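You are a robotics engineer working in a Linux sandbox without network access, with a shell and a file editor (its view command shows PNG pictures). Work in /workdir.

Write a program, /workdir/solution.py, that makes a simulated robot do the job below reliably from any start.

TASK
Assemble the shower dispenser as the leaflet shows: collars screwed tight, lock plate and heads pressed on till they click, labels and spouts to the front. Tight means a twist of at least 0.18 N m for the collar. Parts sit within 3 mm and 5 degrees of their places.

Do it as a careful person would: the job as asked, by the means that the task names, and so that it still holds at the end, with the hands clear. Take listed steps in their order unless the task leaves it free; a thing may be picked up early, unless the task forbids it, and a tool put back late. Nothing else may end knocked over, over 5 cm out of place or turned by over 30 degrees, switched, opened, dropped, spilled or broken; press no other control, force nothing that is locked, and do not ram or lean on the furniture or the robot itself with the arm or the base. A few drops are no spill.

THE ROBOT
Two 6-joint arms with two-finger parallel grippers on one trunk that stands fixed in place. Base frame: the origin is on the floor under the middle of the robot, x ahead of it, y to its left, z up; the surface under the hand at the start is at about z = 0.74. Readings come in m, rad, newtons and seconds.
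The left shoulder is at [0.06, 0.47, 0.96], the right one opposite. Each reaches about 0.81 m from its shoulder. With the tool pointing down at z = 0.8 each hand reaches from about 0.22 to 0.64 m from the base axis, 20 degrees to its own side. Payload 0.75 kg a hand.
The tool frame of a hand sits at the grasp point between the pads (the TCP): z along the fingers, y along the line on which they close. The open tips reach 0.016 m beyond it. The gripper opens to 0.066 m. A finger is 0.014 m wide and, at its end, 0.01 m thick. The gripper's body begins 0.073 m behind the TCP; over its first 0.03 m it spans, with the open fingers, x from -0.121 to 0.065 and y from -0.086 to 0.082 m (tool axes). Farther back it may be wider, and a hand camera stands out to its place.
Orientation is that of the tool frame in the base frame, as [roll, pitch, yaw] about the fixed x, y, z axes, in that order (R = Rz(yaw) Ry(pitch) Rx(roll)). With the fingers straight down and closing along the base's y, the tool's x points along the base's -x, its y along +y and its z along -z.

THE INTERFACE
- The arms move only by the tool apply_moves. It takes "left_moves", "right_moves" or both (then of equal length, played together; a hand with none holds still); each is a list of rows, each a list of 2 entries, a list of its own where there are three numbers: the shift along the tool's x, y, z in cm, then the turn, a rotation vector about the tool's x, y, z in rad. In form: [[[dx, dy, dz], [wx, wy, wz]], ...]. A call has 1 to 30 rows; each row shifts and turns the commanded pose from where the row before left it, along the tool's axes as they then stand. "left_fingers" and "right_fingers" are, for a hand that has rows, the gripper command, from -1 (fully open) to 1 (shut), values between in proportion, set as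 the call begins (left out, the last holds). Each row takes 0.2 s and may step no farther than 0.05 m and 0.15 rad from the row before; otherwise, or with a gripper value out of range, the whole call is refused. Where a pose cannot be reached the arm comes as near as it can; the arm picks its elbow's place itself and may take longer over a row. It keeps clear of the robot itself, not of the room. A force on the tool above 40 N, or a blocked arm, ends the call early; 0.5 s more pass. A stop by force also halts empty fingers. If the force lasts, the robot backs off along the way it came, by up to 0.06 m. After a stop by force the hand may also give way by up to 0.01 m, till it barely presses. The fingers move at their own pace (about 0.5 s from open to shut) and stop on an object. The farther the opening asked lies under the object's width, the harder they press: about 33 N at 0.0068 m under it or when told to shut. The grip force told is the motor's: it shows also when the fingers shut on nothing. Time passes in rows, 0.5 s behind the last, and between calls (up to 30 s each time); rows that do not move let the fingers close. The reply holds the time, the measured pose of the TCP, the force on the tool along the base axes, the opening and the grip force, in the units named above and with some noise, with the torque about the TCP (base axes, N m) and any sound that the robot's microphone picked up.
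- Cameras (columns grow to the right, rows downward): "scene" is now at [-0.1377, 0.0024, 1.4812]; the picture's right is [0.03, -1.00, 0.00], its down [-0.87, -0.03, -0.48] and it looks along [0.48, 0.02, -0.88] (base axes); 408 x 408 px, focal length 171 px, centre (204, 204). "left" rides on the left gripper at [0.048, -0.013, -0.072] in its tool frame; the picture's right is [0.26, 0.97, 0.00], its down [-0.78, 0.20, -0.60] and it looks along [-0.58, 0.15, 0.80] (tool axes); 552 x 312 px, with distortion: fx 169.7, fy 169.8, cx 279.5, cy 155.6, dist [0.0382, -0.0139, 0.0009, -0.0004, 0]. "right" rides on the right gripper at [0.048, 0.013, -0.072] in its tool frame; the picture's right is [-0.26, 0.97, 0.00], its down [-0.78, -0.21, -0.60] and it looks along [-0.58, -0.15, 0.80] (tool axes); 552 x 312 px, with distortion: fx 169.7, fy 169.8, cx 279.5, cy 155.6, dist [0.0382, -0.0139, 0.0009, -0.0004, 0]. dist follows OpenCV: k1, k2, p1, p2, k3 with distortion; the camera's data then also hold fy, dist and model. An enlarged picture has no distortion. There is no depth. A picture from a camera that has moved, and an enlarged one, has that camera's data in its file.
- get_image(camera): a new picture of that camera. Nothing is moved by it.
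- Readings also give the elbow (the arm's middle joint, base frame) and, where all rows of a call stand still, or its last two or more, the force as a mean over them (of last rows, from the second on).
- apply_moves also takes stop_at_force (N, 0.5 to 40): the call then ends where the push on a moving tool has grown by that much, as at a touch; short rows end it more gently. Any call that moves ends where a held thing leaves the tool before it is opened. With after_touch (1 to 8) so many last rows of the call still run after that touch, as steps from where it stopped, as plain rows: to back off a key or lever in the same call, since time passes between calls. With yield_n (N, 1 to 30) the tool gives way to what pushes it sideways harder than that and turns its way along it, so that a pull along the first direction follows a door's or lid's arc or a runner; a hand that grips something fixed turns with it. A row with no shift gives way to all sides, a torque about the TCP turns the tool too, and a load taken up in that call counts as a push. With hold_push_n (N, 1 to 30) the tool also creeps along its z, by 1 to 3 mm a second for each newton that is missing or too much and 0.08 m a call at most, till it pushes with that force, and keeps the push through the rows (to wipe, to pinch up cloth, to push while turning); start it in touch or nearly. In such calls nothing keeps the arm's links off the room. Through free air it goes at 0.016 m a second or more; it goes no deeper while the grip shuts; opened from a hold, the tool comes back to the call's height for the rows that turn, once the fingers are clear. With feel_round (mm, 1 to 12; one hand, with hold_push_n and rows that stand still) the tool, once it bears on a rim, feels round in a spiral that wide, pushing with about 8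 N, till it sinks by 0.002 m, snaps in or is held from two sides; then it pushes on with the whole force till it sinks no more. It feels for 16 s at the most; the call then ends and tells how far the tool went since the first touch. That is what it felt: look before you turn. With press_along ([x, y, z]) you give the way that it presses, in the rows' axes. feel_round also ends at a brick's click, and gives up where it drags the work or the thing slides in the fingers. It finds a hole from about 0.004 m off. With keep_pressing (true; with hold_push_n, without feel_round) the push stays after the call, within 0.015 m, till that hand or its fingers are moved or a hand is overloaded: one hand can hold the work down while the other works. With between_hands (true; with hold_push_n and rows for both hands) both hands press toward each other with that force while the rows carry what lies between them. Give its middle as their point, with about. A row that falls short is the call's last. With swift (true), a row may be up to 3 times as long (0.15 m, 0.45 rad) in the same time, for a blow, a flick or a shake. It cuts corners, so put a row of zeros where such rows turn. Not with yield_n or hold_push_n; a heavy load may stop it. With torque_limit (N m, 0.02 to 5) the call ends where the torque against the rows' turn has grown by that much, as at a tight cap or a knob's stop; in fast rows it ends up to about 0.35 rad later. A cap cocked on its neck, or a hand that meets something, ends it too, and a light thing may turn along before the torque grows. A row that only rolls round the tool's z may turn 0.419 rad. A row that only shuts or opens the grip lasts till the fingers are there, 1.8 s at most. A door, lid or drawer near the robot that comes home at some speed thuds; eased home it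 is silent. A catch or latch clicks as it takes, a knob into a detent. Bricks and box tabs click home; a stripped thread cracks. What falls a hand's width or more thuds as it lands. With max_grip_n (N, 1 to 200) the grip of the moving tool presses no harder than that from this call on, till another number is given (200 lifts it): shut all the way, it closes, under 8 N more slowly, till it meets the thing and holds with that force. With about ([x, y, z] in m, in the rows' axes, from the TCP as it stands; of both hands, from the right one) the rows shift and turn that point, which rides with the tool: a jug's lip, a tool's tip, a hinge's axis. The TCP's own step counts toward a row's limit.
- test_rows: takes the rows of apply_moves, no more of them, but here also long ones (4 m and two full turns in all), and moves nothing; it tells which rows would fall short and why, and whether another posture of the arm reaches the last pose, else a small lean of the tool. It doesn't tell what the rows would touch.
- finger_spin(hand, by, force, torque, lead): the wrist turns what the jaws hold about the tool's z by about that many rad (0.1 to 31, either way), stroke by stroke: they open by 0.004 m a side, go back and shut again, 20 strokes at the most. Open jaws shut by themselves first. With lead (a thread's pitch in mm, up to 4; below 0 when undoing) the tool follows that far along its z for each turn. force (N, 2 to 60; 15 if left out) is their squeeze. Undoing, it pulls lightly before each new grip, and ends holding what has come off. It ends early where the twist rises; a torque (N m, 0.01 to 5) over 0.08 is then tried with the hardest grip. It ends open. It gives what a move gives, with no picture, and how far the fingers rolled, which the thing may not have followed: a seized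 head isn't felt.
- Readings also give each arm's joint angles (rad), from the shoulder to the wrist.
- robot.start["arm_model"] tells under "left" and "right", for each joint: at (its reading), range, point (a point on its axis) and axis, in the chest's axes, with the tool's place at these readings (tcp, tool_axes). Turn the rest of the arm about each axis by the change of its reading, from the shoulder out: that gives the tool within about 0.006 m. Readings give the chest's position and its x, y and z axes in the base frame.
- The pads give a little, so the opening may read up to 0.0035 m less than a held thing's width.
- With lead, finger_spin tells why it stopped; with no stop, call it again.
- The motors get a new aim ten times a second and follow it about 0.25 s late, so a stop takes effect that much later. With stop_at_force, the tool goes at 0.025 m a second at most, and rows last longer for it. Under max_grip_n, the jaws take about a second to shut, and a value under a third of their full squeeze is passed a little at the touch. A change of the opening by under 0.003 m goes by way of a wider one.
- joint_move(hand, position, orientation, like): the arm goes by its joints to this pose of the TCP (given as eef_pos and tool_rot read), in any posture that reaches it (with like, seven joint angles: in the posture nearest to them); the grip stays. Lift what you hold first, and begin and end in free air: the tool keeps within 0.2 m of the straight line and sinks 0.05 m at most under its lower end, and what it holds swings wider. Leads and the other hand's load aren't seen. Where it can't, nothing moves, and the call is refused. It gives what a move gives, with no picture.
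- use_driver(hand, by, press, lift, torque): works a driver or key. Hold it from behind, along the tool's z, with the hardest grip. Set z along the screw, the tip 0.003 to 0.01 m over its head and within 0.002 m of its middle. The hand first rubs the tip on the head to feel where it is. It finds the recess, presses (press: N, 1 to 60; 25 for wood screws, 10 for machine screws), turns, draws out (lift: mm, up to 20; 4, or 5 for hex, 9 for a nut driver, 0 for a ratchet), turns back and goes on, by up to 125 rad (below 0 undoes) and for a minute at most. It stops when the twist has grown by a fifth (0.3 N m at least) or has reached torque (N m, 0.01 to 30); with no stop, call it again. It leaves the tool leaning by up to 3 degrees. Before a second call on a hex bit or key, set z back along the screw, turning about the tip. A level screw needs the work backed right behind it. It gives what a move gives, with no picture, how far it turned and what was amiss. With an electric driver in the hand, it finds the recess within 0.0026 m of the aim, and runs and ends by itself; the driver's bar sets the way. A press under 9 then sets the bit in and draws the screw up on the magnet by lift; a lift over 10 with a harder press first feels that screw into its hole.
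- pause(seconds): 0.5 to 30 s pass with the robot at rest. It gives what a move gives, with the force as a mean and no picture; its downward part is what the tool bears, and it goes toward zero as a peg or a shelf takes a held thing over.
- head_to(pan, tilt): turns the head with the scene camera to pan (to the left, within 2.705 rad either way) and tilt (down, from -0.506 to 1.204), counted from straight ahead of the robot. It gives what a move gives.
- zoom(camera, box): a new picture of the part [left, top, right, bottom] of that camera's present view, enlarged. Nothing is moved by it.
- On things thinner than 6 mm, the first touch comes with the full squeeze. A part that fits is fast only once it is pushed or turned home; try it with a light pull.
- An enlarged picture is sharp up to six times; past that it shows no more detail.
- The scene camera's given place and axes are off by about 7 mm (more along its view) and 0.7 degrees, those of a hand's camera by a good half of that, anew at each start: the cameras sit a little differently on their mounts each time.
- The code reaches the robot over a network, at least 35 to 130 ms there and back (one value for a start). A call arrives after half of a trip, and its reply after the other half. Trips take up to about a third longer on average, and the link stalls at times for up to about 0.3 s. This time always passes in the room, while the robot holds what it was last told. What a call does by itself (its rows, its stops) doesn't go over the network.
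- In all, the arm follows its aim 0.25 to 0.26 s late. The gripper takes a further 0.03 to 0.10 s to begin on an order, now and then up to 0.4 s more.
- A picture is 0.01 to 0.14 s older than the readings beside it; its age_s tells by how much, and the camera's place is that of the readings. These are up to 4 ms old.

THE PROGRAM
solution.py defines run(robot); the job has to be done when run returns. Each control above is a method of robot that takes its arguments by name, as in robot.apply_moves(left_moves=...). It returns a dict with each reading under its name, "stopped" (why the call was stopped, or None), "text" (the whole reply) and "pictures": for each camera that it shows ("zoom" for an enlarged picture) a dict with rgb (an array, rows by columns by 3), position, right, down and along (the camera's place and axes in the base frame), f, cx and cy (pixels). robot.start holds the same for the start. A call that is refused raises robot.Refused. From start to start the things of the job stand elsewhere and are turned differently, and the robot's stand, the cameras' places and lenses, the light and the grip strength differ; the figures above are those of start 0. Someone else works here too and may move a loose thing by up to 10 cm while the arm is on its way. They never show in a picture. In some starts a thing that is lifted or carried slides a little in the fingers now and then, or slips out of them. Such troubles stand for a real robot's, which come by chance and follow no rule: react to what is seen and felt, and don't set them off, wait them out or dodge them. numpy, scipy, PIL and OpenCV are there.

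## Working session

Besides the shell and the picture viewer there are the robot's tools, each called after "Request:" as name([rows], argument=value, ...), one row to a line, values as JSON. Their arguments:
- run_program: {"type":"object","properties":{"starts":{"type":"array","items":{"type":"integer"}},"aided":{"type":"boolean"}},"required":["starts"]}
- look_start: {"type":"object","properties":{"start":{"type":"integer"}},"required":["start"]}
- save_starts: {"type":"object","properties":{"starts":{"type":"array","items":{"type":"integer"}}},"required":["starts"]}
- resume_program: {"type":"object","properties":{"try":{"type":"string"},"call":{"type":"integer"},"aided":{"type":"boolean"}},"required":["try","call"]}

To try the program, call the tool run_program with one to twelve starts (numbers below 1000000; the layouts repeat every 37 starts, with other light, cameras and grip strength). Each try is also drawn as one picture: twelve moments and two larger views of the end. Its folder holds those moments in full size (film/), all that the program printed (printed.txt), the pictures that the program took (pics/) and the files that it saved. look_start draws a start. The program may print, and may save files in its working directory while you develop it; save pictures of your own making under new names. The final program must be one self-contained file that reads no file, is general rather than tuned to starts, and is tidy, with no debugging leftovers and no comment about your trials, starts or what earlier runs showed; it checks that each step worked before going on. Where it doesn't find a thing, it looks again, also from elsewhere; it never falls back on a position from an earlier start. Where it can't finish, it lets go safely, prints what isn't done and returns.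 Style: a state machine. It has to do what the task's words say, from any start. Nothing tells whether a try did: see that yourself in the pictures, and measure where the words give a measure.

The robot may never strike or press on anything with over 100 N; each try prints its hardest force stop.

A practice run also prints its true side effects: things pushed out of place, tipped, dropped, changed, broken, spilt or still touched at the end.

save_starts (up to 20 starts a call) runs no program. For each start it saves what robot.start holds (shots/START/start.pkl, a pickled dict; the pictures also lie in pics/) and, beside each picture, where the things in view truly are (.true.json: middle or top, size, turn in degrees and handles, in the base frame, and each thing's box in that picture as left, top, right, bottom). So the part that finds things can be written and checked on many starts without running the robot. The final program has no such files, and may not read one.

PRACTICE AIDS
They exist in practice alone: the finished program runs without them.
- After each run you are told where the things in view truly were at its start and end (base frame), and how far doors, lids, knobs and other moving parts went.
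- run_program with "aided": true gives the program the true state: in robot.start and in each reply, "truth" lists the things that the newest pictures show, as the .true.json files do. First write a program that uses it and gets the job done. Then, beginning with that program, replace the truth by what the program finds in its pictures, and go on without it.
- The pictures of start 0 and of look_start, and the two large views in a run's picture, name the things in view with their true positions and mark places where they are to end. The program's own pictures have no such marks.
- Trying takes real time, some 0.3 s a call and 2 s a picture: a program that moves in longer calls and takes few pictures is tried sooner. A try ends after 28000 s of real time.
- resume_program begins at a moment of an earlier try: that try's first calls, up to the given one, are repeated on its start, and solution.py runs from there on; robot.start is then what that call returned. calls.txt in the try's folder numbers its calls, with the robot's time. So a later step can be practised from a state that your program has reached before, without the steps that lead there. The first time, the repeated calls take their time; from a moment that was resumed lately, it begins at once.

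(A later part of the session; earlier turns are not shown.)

```bash
cd /workdir; cat src/h_*.py
```

```text
# ---------------------------------------------------------------- where there is room for a hand, and ways to get there


def hand_points():
    """Points on the gripper's skin (mm), each with the way it moves as the fingers open."""
    rows = []
    for z, side in product((16, 9, 1, -9, -21, -34, -53, -73), (-1, 1)):
        half, thick = (np.interp(z, (-75, -34, 16), sizes) for sizes in ((30, 16.7, 6.5), (50, 22, 8)))
        rows += [(x, side * y, z, side) for x, y in ((-half, 1), (half, 1), (-half, thick), (0, thick), (half, thick))]
    bulk = [*product((-38, -13, 13, 38), np.linspace(-86, 86, 9), (-73,)),
            *product((-38, 38), np.linspace(-86, 86, 5), (-100, -125)), *product((0,), (-86, 86), (-100, -125)),
            *product((45, 65), (-30, 0, 30), (-65, -90)), *product((-62, -83, -104, -125), (-22, 22), (-92,)),
            *product((-125,), (-22, 22), (-120, -148, -175)), *(around(45, (-150, -185, -220, -245), 8) / MM)]
    table = np.array(rows + [(*point, 0) for point in bulk])
    return table[:, :3] * MM, table[:, 3]


HAND_POINTS, HAND_SIDES = hand_points()
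NEVER = 1e3


def tightness(gaps, least, ample):
    """Nothing where the smallest gap is ample (mm), 1 where it is the least allowed, and beyond that NEVER."""
    lack = (ample - gaps.min(-1) / MM) / (ample - least)
    return np.where(lack > 1, NEVER, np.maximum(lack, 0) ** 2)


class Room:
    """The solids that stand in the way."""

    def __init__(self, bodies):
        self.solids = []
        for body in bodies:
            pose, pad = body.pose, 0 if getattr(body, 'sure', True) else 5 * MM
            for solid in body.shape.solids:
                corners, normals = carry(pose, solid.corners), solid.planes[:, :3] @ pose[:3, :3].T
                if corners[:, 2].max() > 1 * MM:
                    planes = np.c_[normals, solid.planes[:, 3] - normals @ pose[:3, 3] - pad].astype(np.float32)
                    self.solids.append((corners.min(0), corners.max(0), planes))

    def gaps(self, P, most=35 * MM, lenience=1):
        """How far each point is from the solids and from the ground, where the gap counts so many times."""
        flat = np.ascontiguousarray(P.reshape(-1, 3).T, np.float32)
        gaps = np.minimum((flat[2] - ground(flat.T)) * lenience, most)
        for low, high, planes in self.solids:
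            near = np.flatnonzero((flat[1] > low[1] - most) & (flat[1] < high[1] + most) & (flat[2] < high[2] + most))
            near = near[np.abs(flat[0, near] - (low[0] + high[0]) / 2) < (high[0] - low[0]) / 2 + most]
            gaps[near] = np.minimum(gaps[near], (planes[:, :3] @ flat[:, near] + planes[:, 3:]).max(0))
        return gaps.reshape(P.shape[:-1])

    def hand_gaps(self, arm, tools, q, widths, lenience=1):
        """The gaps at the fingers, and at the rest of the hand and the forearm."""
        finger = HAND_SIDES != 0
        local = HAND_POINTS[finger] + np.multiply.outer(np.multiply.outer(widths, HAND_SIDES[finger] / 2), Y)
        elbow, wrist = np.moveaxis(carry(arm.mount, forward(q)[1][:, 2:4]), 1, 0)
        forearm = elbow[:, None] + np.linspace(0, 1, 7)[:, None] * (wrist - elbow)[:, None]
        return (self.gaps(carry(tools, local), lenience=lenience),
                np.c_[self.gaps(carry(tools, HAND_POINTS[~finger])), self.gaps(forearm, 80 * MM) - 45 * MM])

    def strain(self, arm, tools, widths):
        """What speaks against each of many poses of the tool: its reach, its tilt and how close things are."""
        shape, tools = tools.shape[:-2], tools.reshape(-1, 4, 4)
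        widths = np.broadcast_to(widths, shape).ravel()
        costs, tilt = np.full(len(tools), NEVER), np.pi - lean(tools)
        hopeful = np.flatnonzero((tilt < 100 * DEG) & (backward(inv(arm.mount) @ tools)[1] > -0.2))
        for chunk in np.array_split(hopeful, len(hopeful) // 3000 + 1):
            q, play = arm.posture(tools[chunk], 1)
            chunk, q, play = chunk[play > 0.1], q[play > 0.1], play[play > 0.1]
            fingers, bulk = self.hand_gaps(arm, tools[chunk], q, widths[chunk], 3)
            costs[chunk] = (np.maximum((0.5 - play) / 0.35, 0) ** 2 + (tilt[chunk] / (55 * DEG)) ** 2
                            + 1.5 * tightness(fingers, 1.5, 9) + 1.5 * tightness(bulk, 6, 28))
        return costs.reshape(shape)

    def admits(self, arm, tool, width):
        """Whether the arm can have its tool at a pose at all."""
        q, play = arm.posture(tool[None])
        return play[0] > 0 and min(gaps.min() for gaps in self.hand_gaps(arm, tool[None], q, vec(width))) > -1.5 * MM

    def route(self, arm, goal, load=None):
        """Postures that lead to a goal posture over all that is in the way, or None."""
        def raised(q, height, pull):
            pose = arm.pose(q)
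            inward = unit((arm.mount[:3, 3] - pose[:3, 3]) * (1, 1, 0))
            q, play = arm.posture(frame(p=max(height - pose[2, 3], 0) * Z + pull * inward) @ pose, 1)
            return q if play > 0.02 else None

        def gaps_along(path):
            tools = arm.pose(path)
            parts = list(self.hand_gaps(arm, tools, path, np.full(len(path), arm.width)))
            if load is not None:
                parts.append(self.gaps(carry(tools @ load.local, load.kind.skin)))
            return np.min([part.min(1) for part in parts], 0)

        best, least = None, NEVER
        ends = gaps_along(np.array([arm.q, goal]))
        for height, pull in product((0, 0.12, 0.16, 0.2, 0.24, 0.29, 0.35, 0.42), (0, 0.04, 0.1)):
            vias = [raised(q, height, pull) for q in (arm.q, goal)]
            if any(via is None for via in vias):
                continue
            knots, path = [arm.q, *vias, goal], []
            for a, b in zip(knots, knots[1:]):
                n = int(np.abs(b - a) @ vec(0.6, 0.6, 0.45, 0.2, 0.25, 0.12) / 0.015) + 1
                path.append(a + (b - a) * np.arange(1, n + 1)[:, None] / n)
            path = np.vstack(path)
            gaps, place = gaps_along(path), arm.pose(path)[:, :3, 3]
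            aside = [length(place[:, :2] - place[k, :2]) + 0.1 * np.abs(place[:, 2] - place[k, 2]) for k in (0, -1)]
            aside[0] += 0.1 * np.abs(path - arm.q)[:, 3:].max(1)
            aside[1] += 0.1 * np.abs(path - goal)[:, 3:].max(1)
            wanted = np.minimum(np.minimum(ends[0] + 0.5 * aside[0], ends[1] + 0.5 * aside[1]), 30 * MM)
            cost = 0.02 * len(path) + 2 * pull + 400 * max(0, (wanted - gaps).max())
            if gaps.min() > min(*ends, 8 * MM) - 2 * MM and cost < least:
                best, least = path, cost
        return best


# ---------------------------------------------------------------- grasps, and moves from grasp to release


class Grasps:
    """The ways to hold a kind of part, and how far behind them the hand starts (mm). A part that looks the same
    after a turn has twins of each."""

    def __init__(self, twins, back):
        self.twins, self.back = spin(Z, np.arange(twins) * 2 * np.pi / twins), back * MM
        self.taken, self.held = np.zeros((2, 0, 4, 4))
        self.widths, self.openings, self.costs, self.risks = np.zeros((4, 0))

    def add(self, width, yaws, point, tilts, depth, cost, skews=((0, 0),), rights=False, risk=0):
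        """Pinches of a width (mm) for each turn about the part's z, at a point in the turned axes, for each tilt about
        the closing line; the point lies at a depth beyond the TCP. A skew turns the closing line about x and z, and
        the part either stays so or rights itself between the pads. The risk counts where it is put in its seat so."""
        for yaw, tilt, (about_x, about_z) in product(yaws, tilts, skews):
            pinch, skew = spin(Z, yaw * DEG) @ shift(*vec(*point) * MM), vec(about_x, 0, about_z) * DEG
            tool = frame(DOWN) @ spin(Y, tilt * DEG) @ shift(z=-depth * MM)
            taken = pinch @ frame(turn(skew)) @ tool
            self.taken, self.held = np.vstack([self.taken, [taken]]), np.vstack([self.held, [pinch @ tool if rights else taken]])
            self.widths, self.costs = np.r_[self.widths, width * MM], np.r_[self.costs, cost + 5 * length(skew)]
            self.risks = np.r_[self.risks, risk]
        self.openings = np.minimum(self.widths + 17 * MM, OPEN)


def fan(most, step):
    return np.arange(-most, most + 1, step)


def list_grasps():
    quarters = (0, 90, 180, 270)
    grasps = BOTTLE.grasps = Grasps(1, 60)
    grasps.add(50, quarters, (0, 0, 70), fan(90, 10), 0, 0)
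    grasps.add(50, quarters, (0, 0, 48), fan(110, 10), 3, 0.5)
    grasps.add(23.8, range(0, 360, 45), (0, 0, 102), fan(60, 20), 7, 1.4)
    for side, level in product((-1, 1), (16, 36, 58, 78)):
        grasps.add(50, quarters, (14 * side, 0, level), side * np.arange(84, 133, 6), 8, 1.5, product(fan(12, 12), repeat=2), True)
    grasps = PUMP.grasps = Grasps(24, 45)
    grasps.add(12, (0,), (0, 0, 13), fan(90, 10), 8, 0)
    grasps = COLLAR.grasps = Grasps(24, 45)
    grasps.add(32, (0,), (0, 0, 11), (0,), 8, 0)
    grasps.add(32, (0,), (0, 0, 11), fan(90, 10), 8, 0.4)
    grasps = PLATE.grasps = Grasps(2, 45)
    for place in (-108, -96, -64, -32, 0, 32, 64, 96, 108):
        cost = abs(place) / 80
        grasps.add(46, (90,), (place, 0, 2.5), fan(50, 10), 10, cost)
        grasps.add(46, (90,), (place, 0, 2.5), (0,), 14.4, cost + 1)
        grasps.add(46, (90,), (place, 0, 2.5), fan(45, 5), 9, cost + 1.5, product((-9, 9), (0,)))
    grasps = HEAD.grasps = Grasps(1, 45)
    for yaw, risk in ((180, 0), (0, 3)):
        grasps.add(24.5, (yaw,), (0, 0, 15), fan(70, 10), 7, 0, risk=risk)
        for aside in (14, 28):
            grasps.add(24.5, (yaw - aside, yaw + aside), (0, 0, 15), fan(40, 10), 7, aside / 50, risk=risk)
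    for side, depth in product((-1, 1), (8, 11)):
        grasps.add(52, (90 * side,), (0, 14 * side, 16), fan(130, 10), depth, depth / 8, product((0,), fan(9, 9)), risk=6)


list_grasps()


def ways_out(room, arm, tools, openings, back):
    """For poses of the tool, the best of three shifts that take the open fingers off a part, along the fingers or
    more upward, and its cost."""
    y, z = tools[:, :3, 1], tools[:, :3, 2]
    costs, shifts = np.full(len(tools), NEVER), -back * z
    for share in (0, 0.5, 1):
        k = np.flatnonzero(costs > 3)
        way = back * unit(share * unit(Z - y[k] * y[k, 2:]) - (1 - share) * z[k])
        cost = share + np.max([room.strain(arm, frame(p=part * way) @ tools[k], openings[k]) for part in (0.3, 0.6, 1)], 0)
        turned = backward(inv(arm.mount) @ frame(p=way) @ tools[k])[0] - backward(inv(arm.mount) @ tools[k])[0]
        better = (cost < costs[k]) & (np.abs(turned).max(-1, initial=0) < 1.0)
        costs[k[better]], shifts[k[better]] = cost[better], way[better]
    return costs, shifts


def holding(room, arm, kind, poses, rises, ways):
    """For each pose of a part and each of some ways (grasp, width, opening) to hold it: the cost of coming to it or
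    leaving it, open-handed and, laden, through some heights above it; and the twin that makes it least."""
    tools = poses[:, None, None] @ kind.grasps.twins[:, None] @ ways[0]
    widths, openings = (np.broadcast_to(way, tools.shape[:-2]) for way in ways[1:])
    costs = room.strain(arm, tools, openings)
    for rise in rises:
        live = costs < NEVER
        costs[live] = np.maximum(costs[live], room.strain(arm, shift(z=rise) @ tools[live], widths[live]))
    live = costs < NEVER
    costs[live] = np.maximum(costs[live], ways_out(room, arm, tools[live], openings[live], kind.grasps.back)[0])
    return costs.min(1), costs.argmin(1)


class Spot:
    """A place to set a part down on the way."""

    on, rest = None, 3 * MM

    def __init__(self, pose, rise=25 * MM):
        self.pose, self.stations = pose, np.array([(rise, 0)])


class Move:
    """One part taken by one arm with one grasp to its seat, or to a spot where it is taken afresh."""

    def __init__(self, cost, arm, thing, seat, grasp, taken, placed):
        grasps = thing.kind.grasps
        self.cost, self.arm, self.thing, self.seat = cost, arm, thing, seat
        self.grasp, self.turn = grasps.twins[taken] @ grasps.taken[grasp], grasps.twins[placed] @ inv(grasps.twins[taken])
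        self.righting = inv(grasps.held[grasp]) @ grasps.taken[grasp]
        self.width, self.opening = grasps.widths[grasp], grasps.openings[grasp]
        self.alike = length(offset(grasps.taken, grasps.taken[grasp]) * vec(20, 20, 20, 1, 1, 1)) < 0.4
        self.failures, self.outward, self.origin = 0, Z, None

    def blame(self):
        """Makes this arm, and grasps like this one, less likely to be chosen for the part again."""
        self.failures += 1
        self.thing.mishaps[self.arm] = self.thing.mishaps.get(self.arm, 0) + 0.3 + 0.7 * self.alike

    def taking(self, short=0.0):
        """The tool's pose at the grip, or short of it by so much."""
        return frame(p=short * self.outward) @ self.thing.pose @ self.grasp

    def has_room(self, world):
        return Room(world.bodies(but=self.thing)).strain(self.arm, self.taking(), self.opening) < NEVER

    def can_land(self, world):
        """Whether the part, as it now lies in the fingers, can be put in its place."""
        room = Room(world.bodies(but=self.thing))
        return all(room.admits(self.arm, self.placing(height), self.width) for height in (self.seat.rest, self.seat.stations[0, 0]))

    def find_way_out(self, world, tool):
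        room, back = Room(world.bodies(but=self.thing)), self.thing.kind.grasps.back
        self.outward = ways_out(room, self.arm, tool[None], vec(self.opening), back)[1][0] / back

    def placing(self, height):
        return shift(z=height) @ self.seat.pose @ self.turn @ inv(self.thing.local)

    def height(self):
        return self.thing.pose[2, 3] - self.seat.pose[2, 3]


def rise_from(room, thing):
    """How far a part has to be lifted straight up to come free."""
    rises = np.arange(20, 111, 10) * MM
    free = room.gaps(carry(shift(z=rises) @ thing.pose, thing.kind.skin)).min(1) > 2 * MM
    return rises[free.argmax()] + 10 * MM


def resting_places(world, room, kind, stands, count):
    """Poses of a part on some of its stands, at roomy spots of the board: by turns near to both arms and to one."""
    spots = np.array([(x, y, 0) for x in range(-60, 171, 10) for y in range(-340, 341, 10)]) * MM
    space = room.gaps(spots[:, None] + np.outer((5, 30, 60, 90), Z) * MM, 60 * MM + kind.radius / 2, 100).min(1)
    reaches = np.sort([length((spots - arm.mount[:3, 3])[:, :2]) for arm in world.arms], 0)
    space[(space < 30 * MM) | (spots[:, 0] < BOARD[0] * MM + min(kind.radius, 50 * MM) - 5 * MM)] = -1
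    chosen = []
    for k in range(count):
        chosen.append(spots[(space - 0.4 * np.maximum(reaches[k % 2] - 0.48, 0)).argmax()])
        space[length(spots - chosen[-1]) < 50 * MM] = -1
    poses = frame(p=np.array(chosen))[:, None, None] @ spin(Z, np.arange(0, 360, 20) * DEG)[:, None] @ stands
    poses = kind.grounded((poses @ shift(*-kind.middle)).reshape(-1, 4, 4))
    return poses[room.gaps(carry(poses, kind.skin) + 2 * MM * Z, lenience=100).min(1) > 12 * MM]


def spot_for(world, move):
    """The handiest spot for a part as it is held: where it stands firm, else where it came from, else anyhow."""
    room, kind, held = Room(world.bodies(but=move.thing)), move.thing.kind, move.thing.local
    anyhow = frame(DOWN) @ spin(Y, fan(40, 20) * DEG) @ frame(held[:3, :3])
    choices = [[Spot(pose) for pose in resting_places(world, room, kind, stands, 12)] for stands in (kind.stands, anyhow)]
    for spots in (choices[0], [move.origin], choices[1]):
        tools = np.reshape([spot.pose for spot in spots], (-1, 4, 4)) @ inv(held)
        costs = sum(room.strain(move.arm, shift(z=height) @ tools, move.opening) for height in (Spot.rest, 25 * MM, 50 * MM))
        if costs.min(initial=NEVER) < NEVER:
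            return spots[(costs + move.failures * RANDOM.random(len(costs))).argmin()]
    raise Trouble('there is no place to set the %s down' % move.thing.name)


class Options:
    """The moves that are open for one part: what it costs each arm to take it with each of the promising grasps."""

    def __init__(self, world, thing):
        self.world, self.thing, self.kind, self.room = world, thing, thing.kind, Room(world.bodies(but=thing))
        grasps = self.kind.grasps
        taking, twins = self.costs(thing.pose[None], [rise_from(self.room, thing)], (grasps.taken, grasps.widths, grasps.openings))
        taking += grasps.costs + [[thing.mishaps.get(arm, 0) + 0 * grasps.costs] for arm in world.arms]
        self.which = np.union1d(np.flatnonzero(grasps.costs < 1.45), np.argsort(taking.min((0, 1)))[:40])
        self.taking, self.twins = taking[..., self.which], twins[..., self.which]
        self.ways = grasps.held[self.which], grasps.widths[self.which], grasps.openings[self.which]

    def costs(self, poses, rises, ways):
        """Costs and twins by arm, pose and grasp."""
        return map(np.array, zip(*[holding(self.room, arm, self.kind, poses, rises, ways) for arm in self.world.arms]))

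    def landing(self, seat):
        costs, turns = self.costs((shift(z=seat.rest) @ seat.pose)[None], [3 * MM, seat.stations[0, 0] - seat.rest], self.ways)
        loose = Room([other for other in self.world.things if other.found and other.parent is None and other is not self.thing])
        blocked = loose.gaps(carry(shift(z=vec(5, 15, 25) * MM) @ seat.pose, self.kind.skin)).min() < -3 * MM
        return costs + self.kind.grasps.risks[self.which] + NEVER * blocked, turns

    def cheapest(self, costs, turns, seat_at):
        a, s, g = np.unravel_index(costs.argmin(), costs.shape)
        return Move(costs[a, s, g], self.world.arms[a], self.thing, seat_at(s), self.which[g], self.twins[a, 0, g], turns[a, s, g])

    def direct(self, seat):
        placing, turns = self.landing(seat)
        return self.cheapest(self.taking + placing + NEVER * (not self.thing.labelled()), turns, lambda _: seat)

    def staged(self, seat):
        """The first of the cheapest two or three moves that take the part to a seat by way of free spots."""
        stages = resting_places(self.world, self.room, self.kind, self.kind.stands, 6)
        if not len(stages) or self.taking.min() >= NEVER:
            return self.direct(seat)
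        staying, turns = self.costs(shift(z=Spot.rest) @ stages, [30 * MM], self.ways)
        onward = self.landing(seat)[0]
        for _ in range(2):
            left = (staying + onward + self.kind.grasps.costs[self.which]).min((0, 2))[:, None] + 2.5
            onward = np.minimum(onward, (staying + left).min(1, keepdims=True))
        return self.cheapest(self.taking + staying + left, turns, lambda s: Spot(stages[s]))


def best_move(world, things, seats):
    """Shares the parts out to the seats so that all the moves are easy, and gives the easiest of them, or None."""
    options = {thing: Options(world, thing) for thing in things}
    moves = {(thing, seat): options[thing].direct(seat) for thing in things for seat in seats if seat.takes(thing)}
    shares = [list(zip(things, order)) for order in permutations(seats, len(things))]
    share = min((share for share in shares if all(pair in moves for pair in share)),
                key=lambda share: sum(min(moves[pair].cost, 7) for pair in share))
    choices = [moves[pair] for pair in share]
    for thing, seat in share:
        if min(move.cost for move in choices) > 5.5:
            choices.append(options[thing].staged(seat))
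    move = min(choices, key=lambda move: move.cost)
    return move if move.cost < NEVER else None


def viewpoint(world, points, sides=(), cone=50 * DEG, shun=()):
    """An arm and a pose of its tool from which its camera sees the points well: if given, from within a cone round
    one of some sides, and not from near some places."""
    room, middle, options = Room(world.bodies()), points.mean(0), []
    blockers = [body for body in world.bodies() if body.shape.outside(carry(inv(body.pose), middle)) > 3 * MM]
    for arm in world.arms:
        n = 30000
        turns = spin(Z, RANDOM.uniform(-np.pi, np.pi, n)) @ frame(turn(RANDOM.normal(0, (0.15, 0.35, 0), (n, 3))) @ DOWN)
        tools = frame(p=middle) @ turns @ shift(RANDOM.uniform(0.02, 0.16, n), 0, -RANDOM.uniform(0.04, 0.22, n))
        eyes = (tools @ arm.camera.local)[:, :3, 3]
        aslant = np.arccos((unit(eyes - middle) @ np.transpose(sides)).max(1)) if len(sides) else np.zeros(n)
        costs = 10 * np.maximum(aslant - cone, 0)
        some = np.argsort(costs, kind='stable')[:2500]
        tools, eyes, costs = tools[some], eyes[some], costs[some]
        costs += room.strain(arm, tools, OPEN) + 4 * length(eyes - middle)
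        costs += 0.2 * np.abs(arm.posture(tools, 1)[0] - arm.q).sum(1)
        costs += 0.8 * any(not other.parked for other in world.arms if other is not arm)
        for eye in shun:
            costs += 3 * np.exp(-(length(eyes - eye) / 0.08) ** 2)
        for k in np.argsort(costs)[:40]:
            if costs[k] < NEVER:
                fingers = [Body(finger.shape, tools[k] @ finger.local, blur=4 * MM) for finger in arm.fingers]
                hidden = np.mean(ranges(blockers + fingers, eyes[k], unit(points - eyes[k])) < length(points - eyes[k]))
                gaps = room.hand_gaps(arm, tools[k][None], arm.posture(tools[k][None])[0], vec(OPEN))[0]
                options.append((costs[k] + 6 * hidden + tightness(gaps[0], 12, 30), arm, tools[k]))
    cost, arm, tool = min(options, key=lambda option: option[0], default=(NEVER, None, None))
    return (arm, tool) if cost < NEVER else (None, None)
```

```bash
cd /workdir; cat src/i_*.py
```

```text
# ---------------------------------------------------------------- what the hands do


def load_of(world, arm):
    return next((thing for thing in world.things if thing.parent is arm.tool), None)


def travel(world, arm, q, width=None):
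    """Takes the tool, and what it holds, over all that is in the way to a posture."""
    load = load_of(world, arm)
    path = Room(world.bodies(but=load)).route(arm, q, load)
    if path is None:
        raise Trouble('no free way for the %s hand' % arm.side)
    path = np.vstack([arm.q, path])
    steps = offset(forward(path[:-1])[0], forward(path[1:])[0])
    way = np.r_[0, np.cumsum(np.maximum(length(steps[:, :3]) / (30 * MM), length(steps[:, 3:]) / 0.13))]
    stops = np.linspace(0, way[-1], int(way[-1]) + 2)[1:]
    path = np.transpose([np.interp(stops, way, joint) for joint in path.T])
    for leg in np.array_split(path, len(path) // 10 + 1):
        if not arm.follow(leg, width):
            raise Trouble('the %s arm was stopped on its way' % arm.side)


def park(world, arms):
    for arm in arms:
        if not arm.parked:
            travel(world, arm, arm.parking)


def bring(world, arm, goal, width=None):
    """Travels to a pose of the tool with the other arm out of the way. An arm that has not yet been seen
    against the board goes by way of a look at the bracket."""
    park(world, [other for other in world.arms if other is not arm])
    if not len(arm.drift.postures):
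        get_bearings(world, arm)
    if not Room(world.bodies(but=load_of(world, arm))).admits(arm, goal, arm.width if width is None else width):
        raise Trouble('the %s hand cannot get there' % arm.side)
    travel(world, arm, arm.posture(goal)[0], width)


def get_bearings(world, arm):
    tilt, yaw, x, y, z = ((0, 50, 0.07, 0.12, 0.23), (0, 20, 0.12, 0.2, 0.25), (-15, 70, 0.03, 0.16, 0.22))[arm.attempts % 3]
    arm.attempts += 1
    goal = frame(turn(-arm.sign * yaw * DEG * Z) @ DOWN, (x, arm.sign * y, z)) @ spin(Y, tilt * DEG)
    for _ in range(30):
        if arm.posture(goal)[1] < 0.3:
            goal = frame(p=0.01 * unit((arm.mount[:3, 3] - goal[:3, 3]) * (1, 1, 0))) @ goal
    travel(world, arm, arm.posture(goal)[0], OPEN)
    if not (arm.calibrated or world.calibrate(arm)):
        raise Trouble('the %s camera does not make out the fingers' % arm.side)
    world.look(arm)


def examine(world, arm, thing):
    """Looks at a part; where it is not as expected, seeks it close by, or turned in its seat. Tells whether it has
    stayed put."""
    before = thing.pose
    views = world.look(arm, [thing])
    if thing.seat:
        if thing.credit < GOOD:
            turned = on_holder(thing, views, world.bodies(but=thing) + arm.fingers, thing.seat.pose)
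            thing.credit, thing.local = max(turned, (thing.credit, thing.local), key=lambda result: result[0])
        return thing.credit > 0.2
    if thing.credit < GOOD:
        world.find(thing, views, thing.kind.centre(before), 0.13, (thing.credit, thing.local))
        if thing.found and apart(thing.kind, thing.pose, before) > 4 * MM:
            world.look(arm, [thing])
    thing.found = thing.sure = thing.credit > FAIR
    if not thing.found:
        world.phantoms.append(thing.kind.centre(before))
    return thing.found and apart(thing.kind, thing.pose, before) < 8 * MM


def grasp(world, move):
    """Goes to a part and grips it. Tells whether the part was still where the move expected it."""
    arm, thing, back = move.arm, move.thing, move.thing.kind.grasps.back
    move.find_way_out(world, move.taking())
    bring(world, arm, move.taking(back), move.opening)
    if not (examine(world, arm, thing) and move.has_room(world)):
        return False
    arm.settle(move.taking(back), across=2 * MM, height=5 * MM, angle=1.5 * DEG)
    arm.glide(move.taking(14 * MM))
    if not (examine(world, arm, thing) and move.has_room(world)):
        arm.glide(frame(p=(back - 14 * MM) * move.outward) @ arm.pose())
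        return False
    arm.settle(move.taking(14 * MM), height=4 * MM)
    arm.glide(move.taking())
    if -arm.miss(move.taking())[0] @ move.outward > 5 * MM:
        raise Trouble('the fingers have met something beside the %s' % thing.name)
    arm.settle(move.taking(), across=1.2 * MM, tries=3)
    if not arm.grip(move.width):
        raise Trouble('the %s did not come into the fingers' % thing.name)
    return True


def pick_up(world, move):
    """Takes the gripped part as riding with the tool, centred between the pads, and lifts it free."""
    thing, skew = move.thing, lean(move.righting) / DEG / 4
    move.origin = Spot(thing.pose, rise_from(Room(world.bodies(but=thing)), thing))
    thing.attach(move.arm.tool)
    thing.local = move.righting @ thing.local
    thing.local = shift(y=-(thing.local @ move.grasp @ inv(move.righting))[1, 3]) @ thing.local
    tilt = (0.7, 0.7) if thing.kind is HEAD else (1.5, 2.5)
    thing.doubt = spread(*vec(1.5, 0.7, 1.5, *tilt, 1.5) + skew)
    lift(world, move.arm, thing)


def lift(world, arm, thing):
    arm.glide(shift(z=rise_from(Room(world.bodies(but=thing)), thing)) @ arm.pose())


def watch(world, move, points=None):
    """Looks at the held part, and at the part that it is to go on."""
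    return world.look(move.arm, [move.thing] + [move.seat.on] * isinstance(move.seat.on, Thing), points)


def aim(world, move, station, aside=np.zeros(3)):
    """Holds the part at a station over its seat, looking and correcting till it is centred."""
    arm, thing, seat = move.arm, move.thing, move.seat
    height, level = seat.stations[station]
    across, angle = (0.6 * MM, min(0.8 * DEG, 0.8 * MM / thing.kind.bounds[1, 1])) if station else (1.5 * MM, 1.2 * DEG)
    for _ in range(4):
        closely = station and thing.kind is not HEAD
        shown = around(thing.kind.bounds[1, 0] / MM, (level / MM,), 4) if closely else thing.kind.hull
        watch(world, move, np.vstack([carry(thing.pose, shown), seat.pose[:3, 3] + (level + height - 8 * MM) * Z]))
        if not move.can_land(world):
            raise Trouble('the %s has shifted too far in the fingers' % thing.name)
        goal, point = frame(p=aside) @ move.placing(height), carry(thing.local, (0, 0, level))
        away, askew = arm.miss(goal, point)
        if length(away[:2]) < across and length(askew) < 1.2 * angle:
            return
        if arm.settle(goal, point, 0.8 * across, 2 * MM, angle) and length(away[:2]) < 3 * across and length(askew) < 2 * DEG:
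            return
    if length(arm.miss(goal, point)[0][:2]) > 3 * MM:
        raise Trouble('the %s cannot be brought over its place' % thing.name)


def deliver(world, move):
    bring(world, move.arm, move.placing(move.seat.stations[0, 0]))
    for station, (height, _) in enumerate(move.seat.stations):
        if station:
            move.arm.glide(move.placing(height))
            if move.height() > height + 7 * MM:
                raise Trouble('something is in the way of the %s' % move.thing.name)
        aim(world, move, station)


def sink(move, aside=np.zeros(3)):
    """Lowers the part in short steps till it rests or is caught. Gives how far above its seat it has stayed."""
    arm, rest = move.arm, move.seat.rest
    beyond = 0 if move.thing.kind is PLATE else 4 * MM
    height, stalls = move.height(), 0
    while stalls < 2 and height > rest - beyond + 1.5 * MM:
        goal = max(height - (8 if height > rest + 12 * MM else 6) * MM - 2 * MM * stalls, rest - beyond)
        arm.glide(frame(p=aside) @ move.placing(goal), touch=True)
        height, before = move.height(), height
        stalls = (2 if height < rest + 2 * MM else stalls + 1) if before - height < 0.5 * (before - goal) else 0
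    return height


def insert(world, move):
    """Lowers the part into its seat, and presses a head on. Where it catches on the way or a head does not click,
    lifts it, aims afresh and tries again."""
    arm, thing, seat = move.arm, move.thing, move.seat
    aside, clicks = np.zeros(3), arm.clicks
    for attempt in range(5):
        if sink(move, aside) > seat.rest + 4 * MM and thing.kind is HEAD:
            arm.feel()
        down = move.height() < seat.rest + 5 * MM
        if thing.kind is HEAD and down and arm.clicks == clicks:
            arm.press(MOST_FORCE)
            thing.doubt, down = thing.doubt + WRENCHED / 9, attempt > 1
        if arm.clicks > clicks:
            thing.fast = thing.kind is HEAD
            return
        if down:
            watch(world, move)
            if seat.misfit(thing)[1] < seat.rest + 4 * MM and seat.misfit(thing)[2] < 10 * DEG:
                return
        aside = min(attempt, 2) * 0.5 * MM * vec(np.cos(2.4 * attempt), np.sin(2.4 * attempt), 0)
        arm.glide(shift(z=seat.stations[1, 0] - move.height()) @ arm.pose())
        aim(world, move, 1, aside)
    raise Trouble('the %s does not go into its place' % thing.name)


def back_off(world, move):
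    move.arm.open(move.opening)
    move.find_way_out(world, move.arm.pose())
    move.arm.glide(frame(p=move.thing.kind.grasps.back * move.outward) @ move.arm.pose())


def let_go(world, move):
    move.thing.attach(None)
    move.thing.doubt = spread(1, 1, 1.5, 1, 1, 1)
    if move.thing.fast:
        move.seat.fill(move.thing)
    back_off(world, move)


def withdraw(world, arm):
    """After a mishap: takes a hand out from among the parts, with its load if it still has one."""
    load = load_of(world, arm)
    if load and arm.width < 4 * MM:
        load.attach(None)
        load.found = load.sure = False
        arm.held_width, load = 0.0, None
    if load:
        load.doubt = WRENCHED
        lift(world, arm, load)
    else:
        if arm.shut and arm.width > 2 * MM:
            arm.open(arm.width + 14 * MM)
        room, tool = Room(world.bodies()), arm.pose()
        if room.hand_gaps(arm, tool[None], arm.q[None], vec(arm.width))[0].min() < 15 * MM:
            arm.glide(frame(p=45 * MM * unit(Z - tool[:3, 1] * tool[2, 1])) @ tool)


# ---------------------------------------------------------------- pressing a part home, and turning a spout to the front

MOST_FORCE = 32


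def fingertips(seat, yaws, tilts):
    """Poses of the tool that have the tips of the fingers, or their lower edges, on top of a seat's part."""
    top = frame(p=carry(seat.part.pose, seat.kind.bounds[1] * Z)) @ spin(Z, heading(seat.pose) + yaws)
    return top @ frame(DOWN) @ spin(Y, tilts) @ shift(5 * MM * np.sign(tilts), 0, -16 * MM)


def press_home(world, seat):
    """Presses on the top of the plate or a head with the fingertips, which also sets a head level. The part is fast
    if it clicks or is seen to be down. Each further try goes about it in another way."""
    thing, room = seat.part, Room(world.bodies(but=seat.part))
    width, step = (52 * MM, 180) if thing.kind is PLATE else (6 * MM, 30)
    turns = np.array(list(product(range(0, 360, step), fan(30, 10)))) * DEG
    tools = fingertips(seat, *turns.T)
    costs = np.array([room.strain(arm, tools, width) + room.strain(arm, shift(z=50 * MM) @ tools, width)
                      + 0.5 * arm.parked for arm in world.arms])
    costs += 4 * np.abs(turns[:, 1]) + thing.presses * RANDOM.random(costs.shape)
    a, k = np.unravel_index(costs.argmin(), costs.shape)
    arm, thing.presses = world.arms[a], thing.presses + 1
    if costs[a, k] >= NEVER:
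        raise Trouble('no hand can press on the %s' % seat.name)
    bring(world, arm, shift(z=50 * MM) @ tools[k], width)
    if thing.fast and not examine(world, arm, thing):
        seat.empty()
        raise Trouble('the %s is gone' % seat.name)
    for height, lower in ((50, 8), (8, -1)):
        if lower < 0 or not thing.fast:
            world.look(arm, [thing])
        arm.settle(shift(z=height * MM) @ fingertips(seat, *turns[k]), (0, 0, 16 * MM), 1.5 * MM, 3 * MM)
        arm.glide(shift(z=lower * MM) @ fingertips(seat, *turns[k]), touch=lower < 0)
    thing.doubt, thing.level = spread(0.5, 0.5, 0.5 if thing.fast else 2, 1, 1, 1.5), True
    thing.fast |= arm.press(MOST_FORCE)
    arm.glide(shift(z=45 * MM) @ arm.pose())
    world.look(arm, [thing])
    thing.fast |= seat.holds(thing) and thing.credit > GOOD and seat.misfit(thing)[1] < 0.9 * MM


def swivel(world, seat):
    head = seat.part
    move = Options(world, head).direct(seat)
    if move.cost >= NEVER or not grasp(world, move):
        raise Trouble('the %s cannot be gripped' % seat.name)
    arm, axis = move.arm, frame(p=head.pose[:3, 3])
    turning = spin(Z, -seat.yaw())
    arm.glide(axis @ turning @ inv(axis) @ arm.pose(), touch=True)
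    head.local, head.doubt, head.level = head.local @ turning, spread(0.5, 0.5, 0.5, 1, 1, 5), False
    back_off(world, move)
    examine(world, arm, head)


# ---------------------------------------------------------------- screwing a collar tight

PITCH = 3.2 * MM
TIGHT = 0.31
COLLAR_OPENING = 45 * MM
BACK = shift(z=-38 * MM)


def collar_grasp(collar, angles, tilt):
    return frame(p=collar.pose[:3, 3] + 11 * MM * Z) @ spin(Z, angles) @ frame(DOWN) @ spin(Y, tilt) @ shift(z=-8 * MM)


def plan_stroke(world, collar, at_hand):
    """The arm, the tool's tilt and its first and last angle about the collar that make the longest clockwise turn."""
    room, angles, options = Room(world.bodies(but=collar)), -np.arange(0, 720, 6) * DEG, []
    for arm, tilt in product(world.arms, vec(0, 6, -6, 12, -12, 20, -20, 30, -30) * DEG):
        tools = collar_grasp(collar, angles, tilt)
        q, play = arm.posture(tools)
        free = (room.strain(arm, tools, COLLAR_OPENING) < NEVER) & (play > 0.17) & (arm.posture(tools @ BACK)[1] > 0.08)
        breaks = np.flatnonzero(np.r_[True, ~(free[1:] & free[:-1]) | (np.abs(np.diff(q, axis=0)).max(1) > 0.25), True])
        k = np.diff(breaks).argmax()
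        first, last = angles[breaks[k]], angles[breaks[k + 1] - 1]
        ease = min(np.median(play[breaks[k]:breaks[k + 1]]), 0.5)
        merit = first - last - 6 * abs(tilt) + 4 * ease + 0.8 * (arm is at_hand) - 2 * collar.mishaps.get((arm, tilt), 0)
        if first - last > 0.6:
            options.append((merit, arm, tilt, first, last))
    if not options:
        raise Trouble('no hand can turn the collar')
    return max(options, key=lambda option: option[0])[1:]


def screw(arm, collar, tilt, first, angles, push=4 * MM, wait=0):
    """Takes the tool round the collar's axis through some angles, following the thread with a light push."""
    tools = shift(z=(angles - first) * PITCH / (2 * np.pi) - push) @ collar_grasp(collar, angles, tilt)
    if not arm.follow(arm.posture(tools)[0], touch=True, wait=wait):
        raise Trouble('the %s hand was stopped at the collar' % arm.side)
    return angles[-1]


def stroke(arm, seat, tilt, first, last):
    """Turns the held collar: briskly while it is well above its seat, then step by step, feeling the twist, and
    by little steps where that rises. Tells whether it has come tight, and the angle reached."""
    collar, angle, strong = seat.part, first, 0
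    brisk = max(last, first - (seat.misfit(collar)[1] - 1.5 * MM) * 2 * np.pi / PITCH)
    if brisk < first - 0.2:
        angle = screw(arm, collar, tilt, first, np.arange(first - 0.13, brisk - 0.07, -0.13))
    while angle > last + 0.03 and arm.width > arm.held_width - 2 * MM:
        near = arm.twist > 0.14
        angle = screw(arm, collar, tilt, first, vec(angle - (0.04 if near else 0.12)), wait=2 * near)
        strong += arm.twist > 0.7 * TIGHT
        if arm.twist > (1 if near else 1.3) * TIGHT or strong > 5:
            return True, angle
    return False, angle


def swing(arm, collar, tilt, start, end):
    """Takes the open fingers round the collar."""
    angles = np.linspace(start, end, int(abs(end - start) / 0.14) + 2)
    if not arm.follow(arm.posture(collar_grasp(collar, angles, tilt))[0]):
        raise Trouble('the %s hand was stopped beside the collar' % arm.side)


def tighten(world, seat, at_hand):
    """Screws the collar down stroke by stroke, with a look before each grip; where it binds above its seat, turns it
    back."""
    collar, bottle = seat.part, seat.on
    arm, tilt, first, last = plan_stroke(world, collar, at_hand)
    collar.mishaps[arm, tilt] = collar.mishaps.get((arm, tilt), 0) + 1
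    bring(world, arm, collar_grasp(collar, first, tilt) @ BACK, COLLAR_OPENING)
    world.look(arm, [collar, bottle])
    arm.settle(collar_grasp(collar, first, tilt) @ BACK, across=2 * MM, height=4 * MM, angle=1.5 * DEG)
    arm.glide(collar_grasp(collar, first, tilt))
    turned, tight = 0.0, False
    while not tight and turned < 4.5 * 2 * np.pi:
        world.look(arm, [collar, bottle])
        if not seat.holds(collar):
            break
        arm.settle(collar_grasp(collar, first, tilt), across=0.8 * MM)
        if not arm.grip(32 * MM):
            raise Trouble('the collar did not come into the fingers')
        height = arm.pose()[2, 3]
        tight, angle = stroke(arm, seat, tilt, first, last)
        turned += first - angle
        collar.local = shift(z=arm.pose()[2, 3] - height) @ collar.local
        collar.doubt = spread(0.7, 0.7, 1.5, 1, 1, 1)
        arm.open(COLLAR_OPENING)
        if not tight:
            swing(arm, collar, tilt, angle, first)
    world.look(arm, [collar, bottle])
    if tight and seat.misfit(collar)[1] > 2.5 * MM:
        swing(arm, collar, tilt, angle, last)
        arm.grip(32 * MM)
        screw(arm, collar, tilt, last, np.arange(last, first, 0.1), 0.0)
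        arm.open(COLLAR_OPENING)
        tight, collar.doubt = False, JOLTED
    collar.fast = tight
    arm.glide(arm.pose() @ BACK)
```

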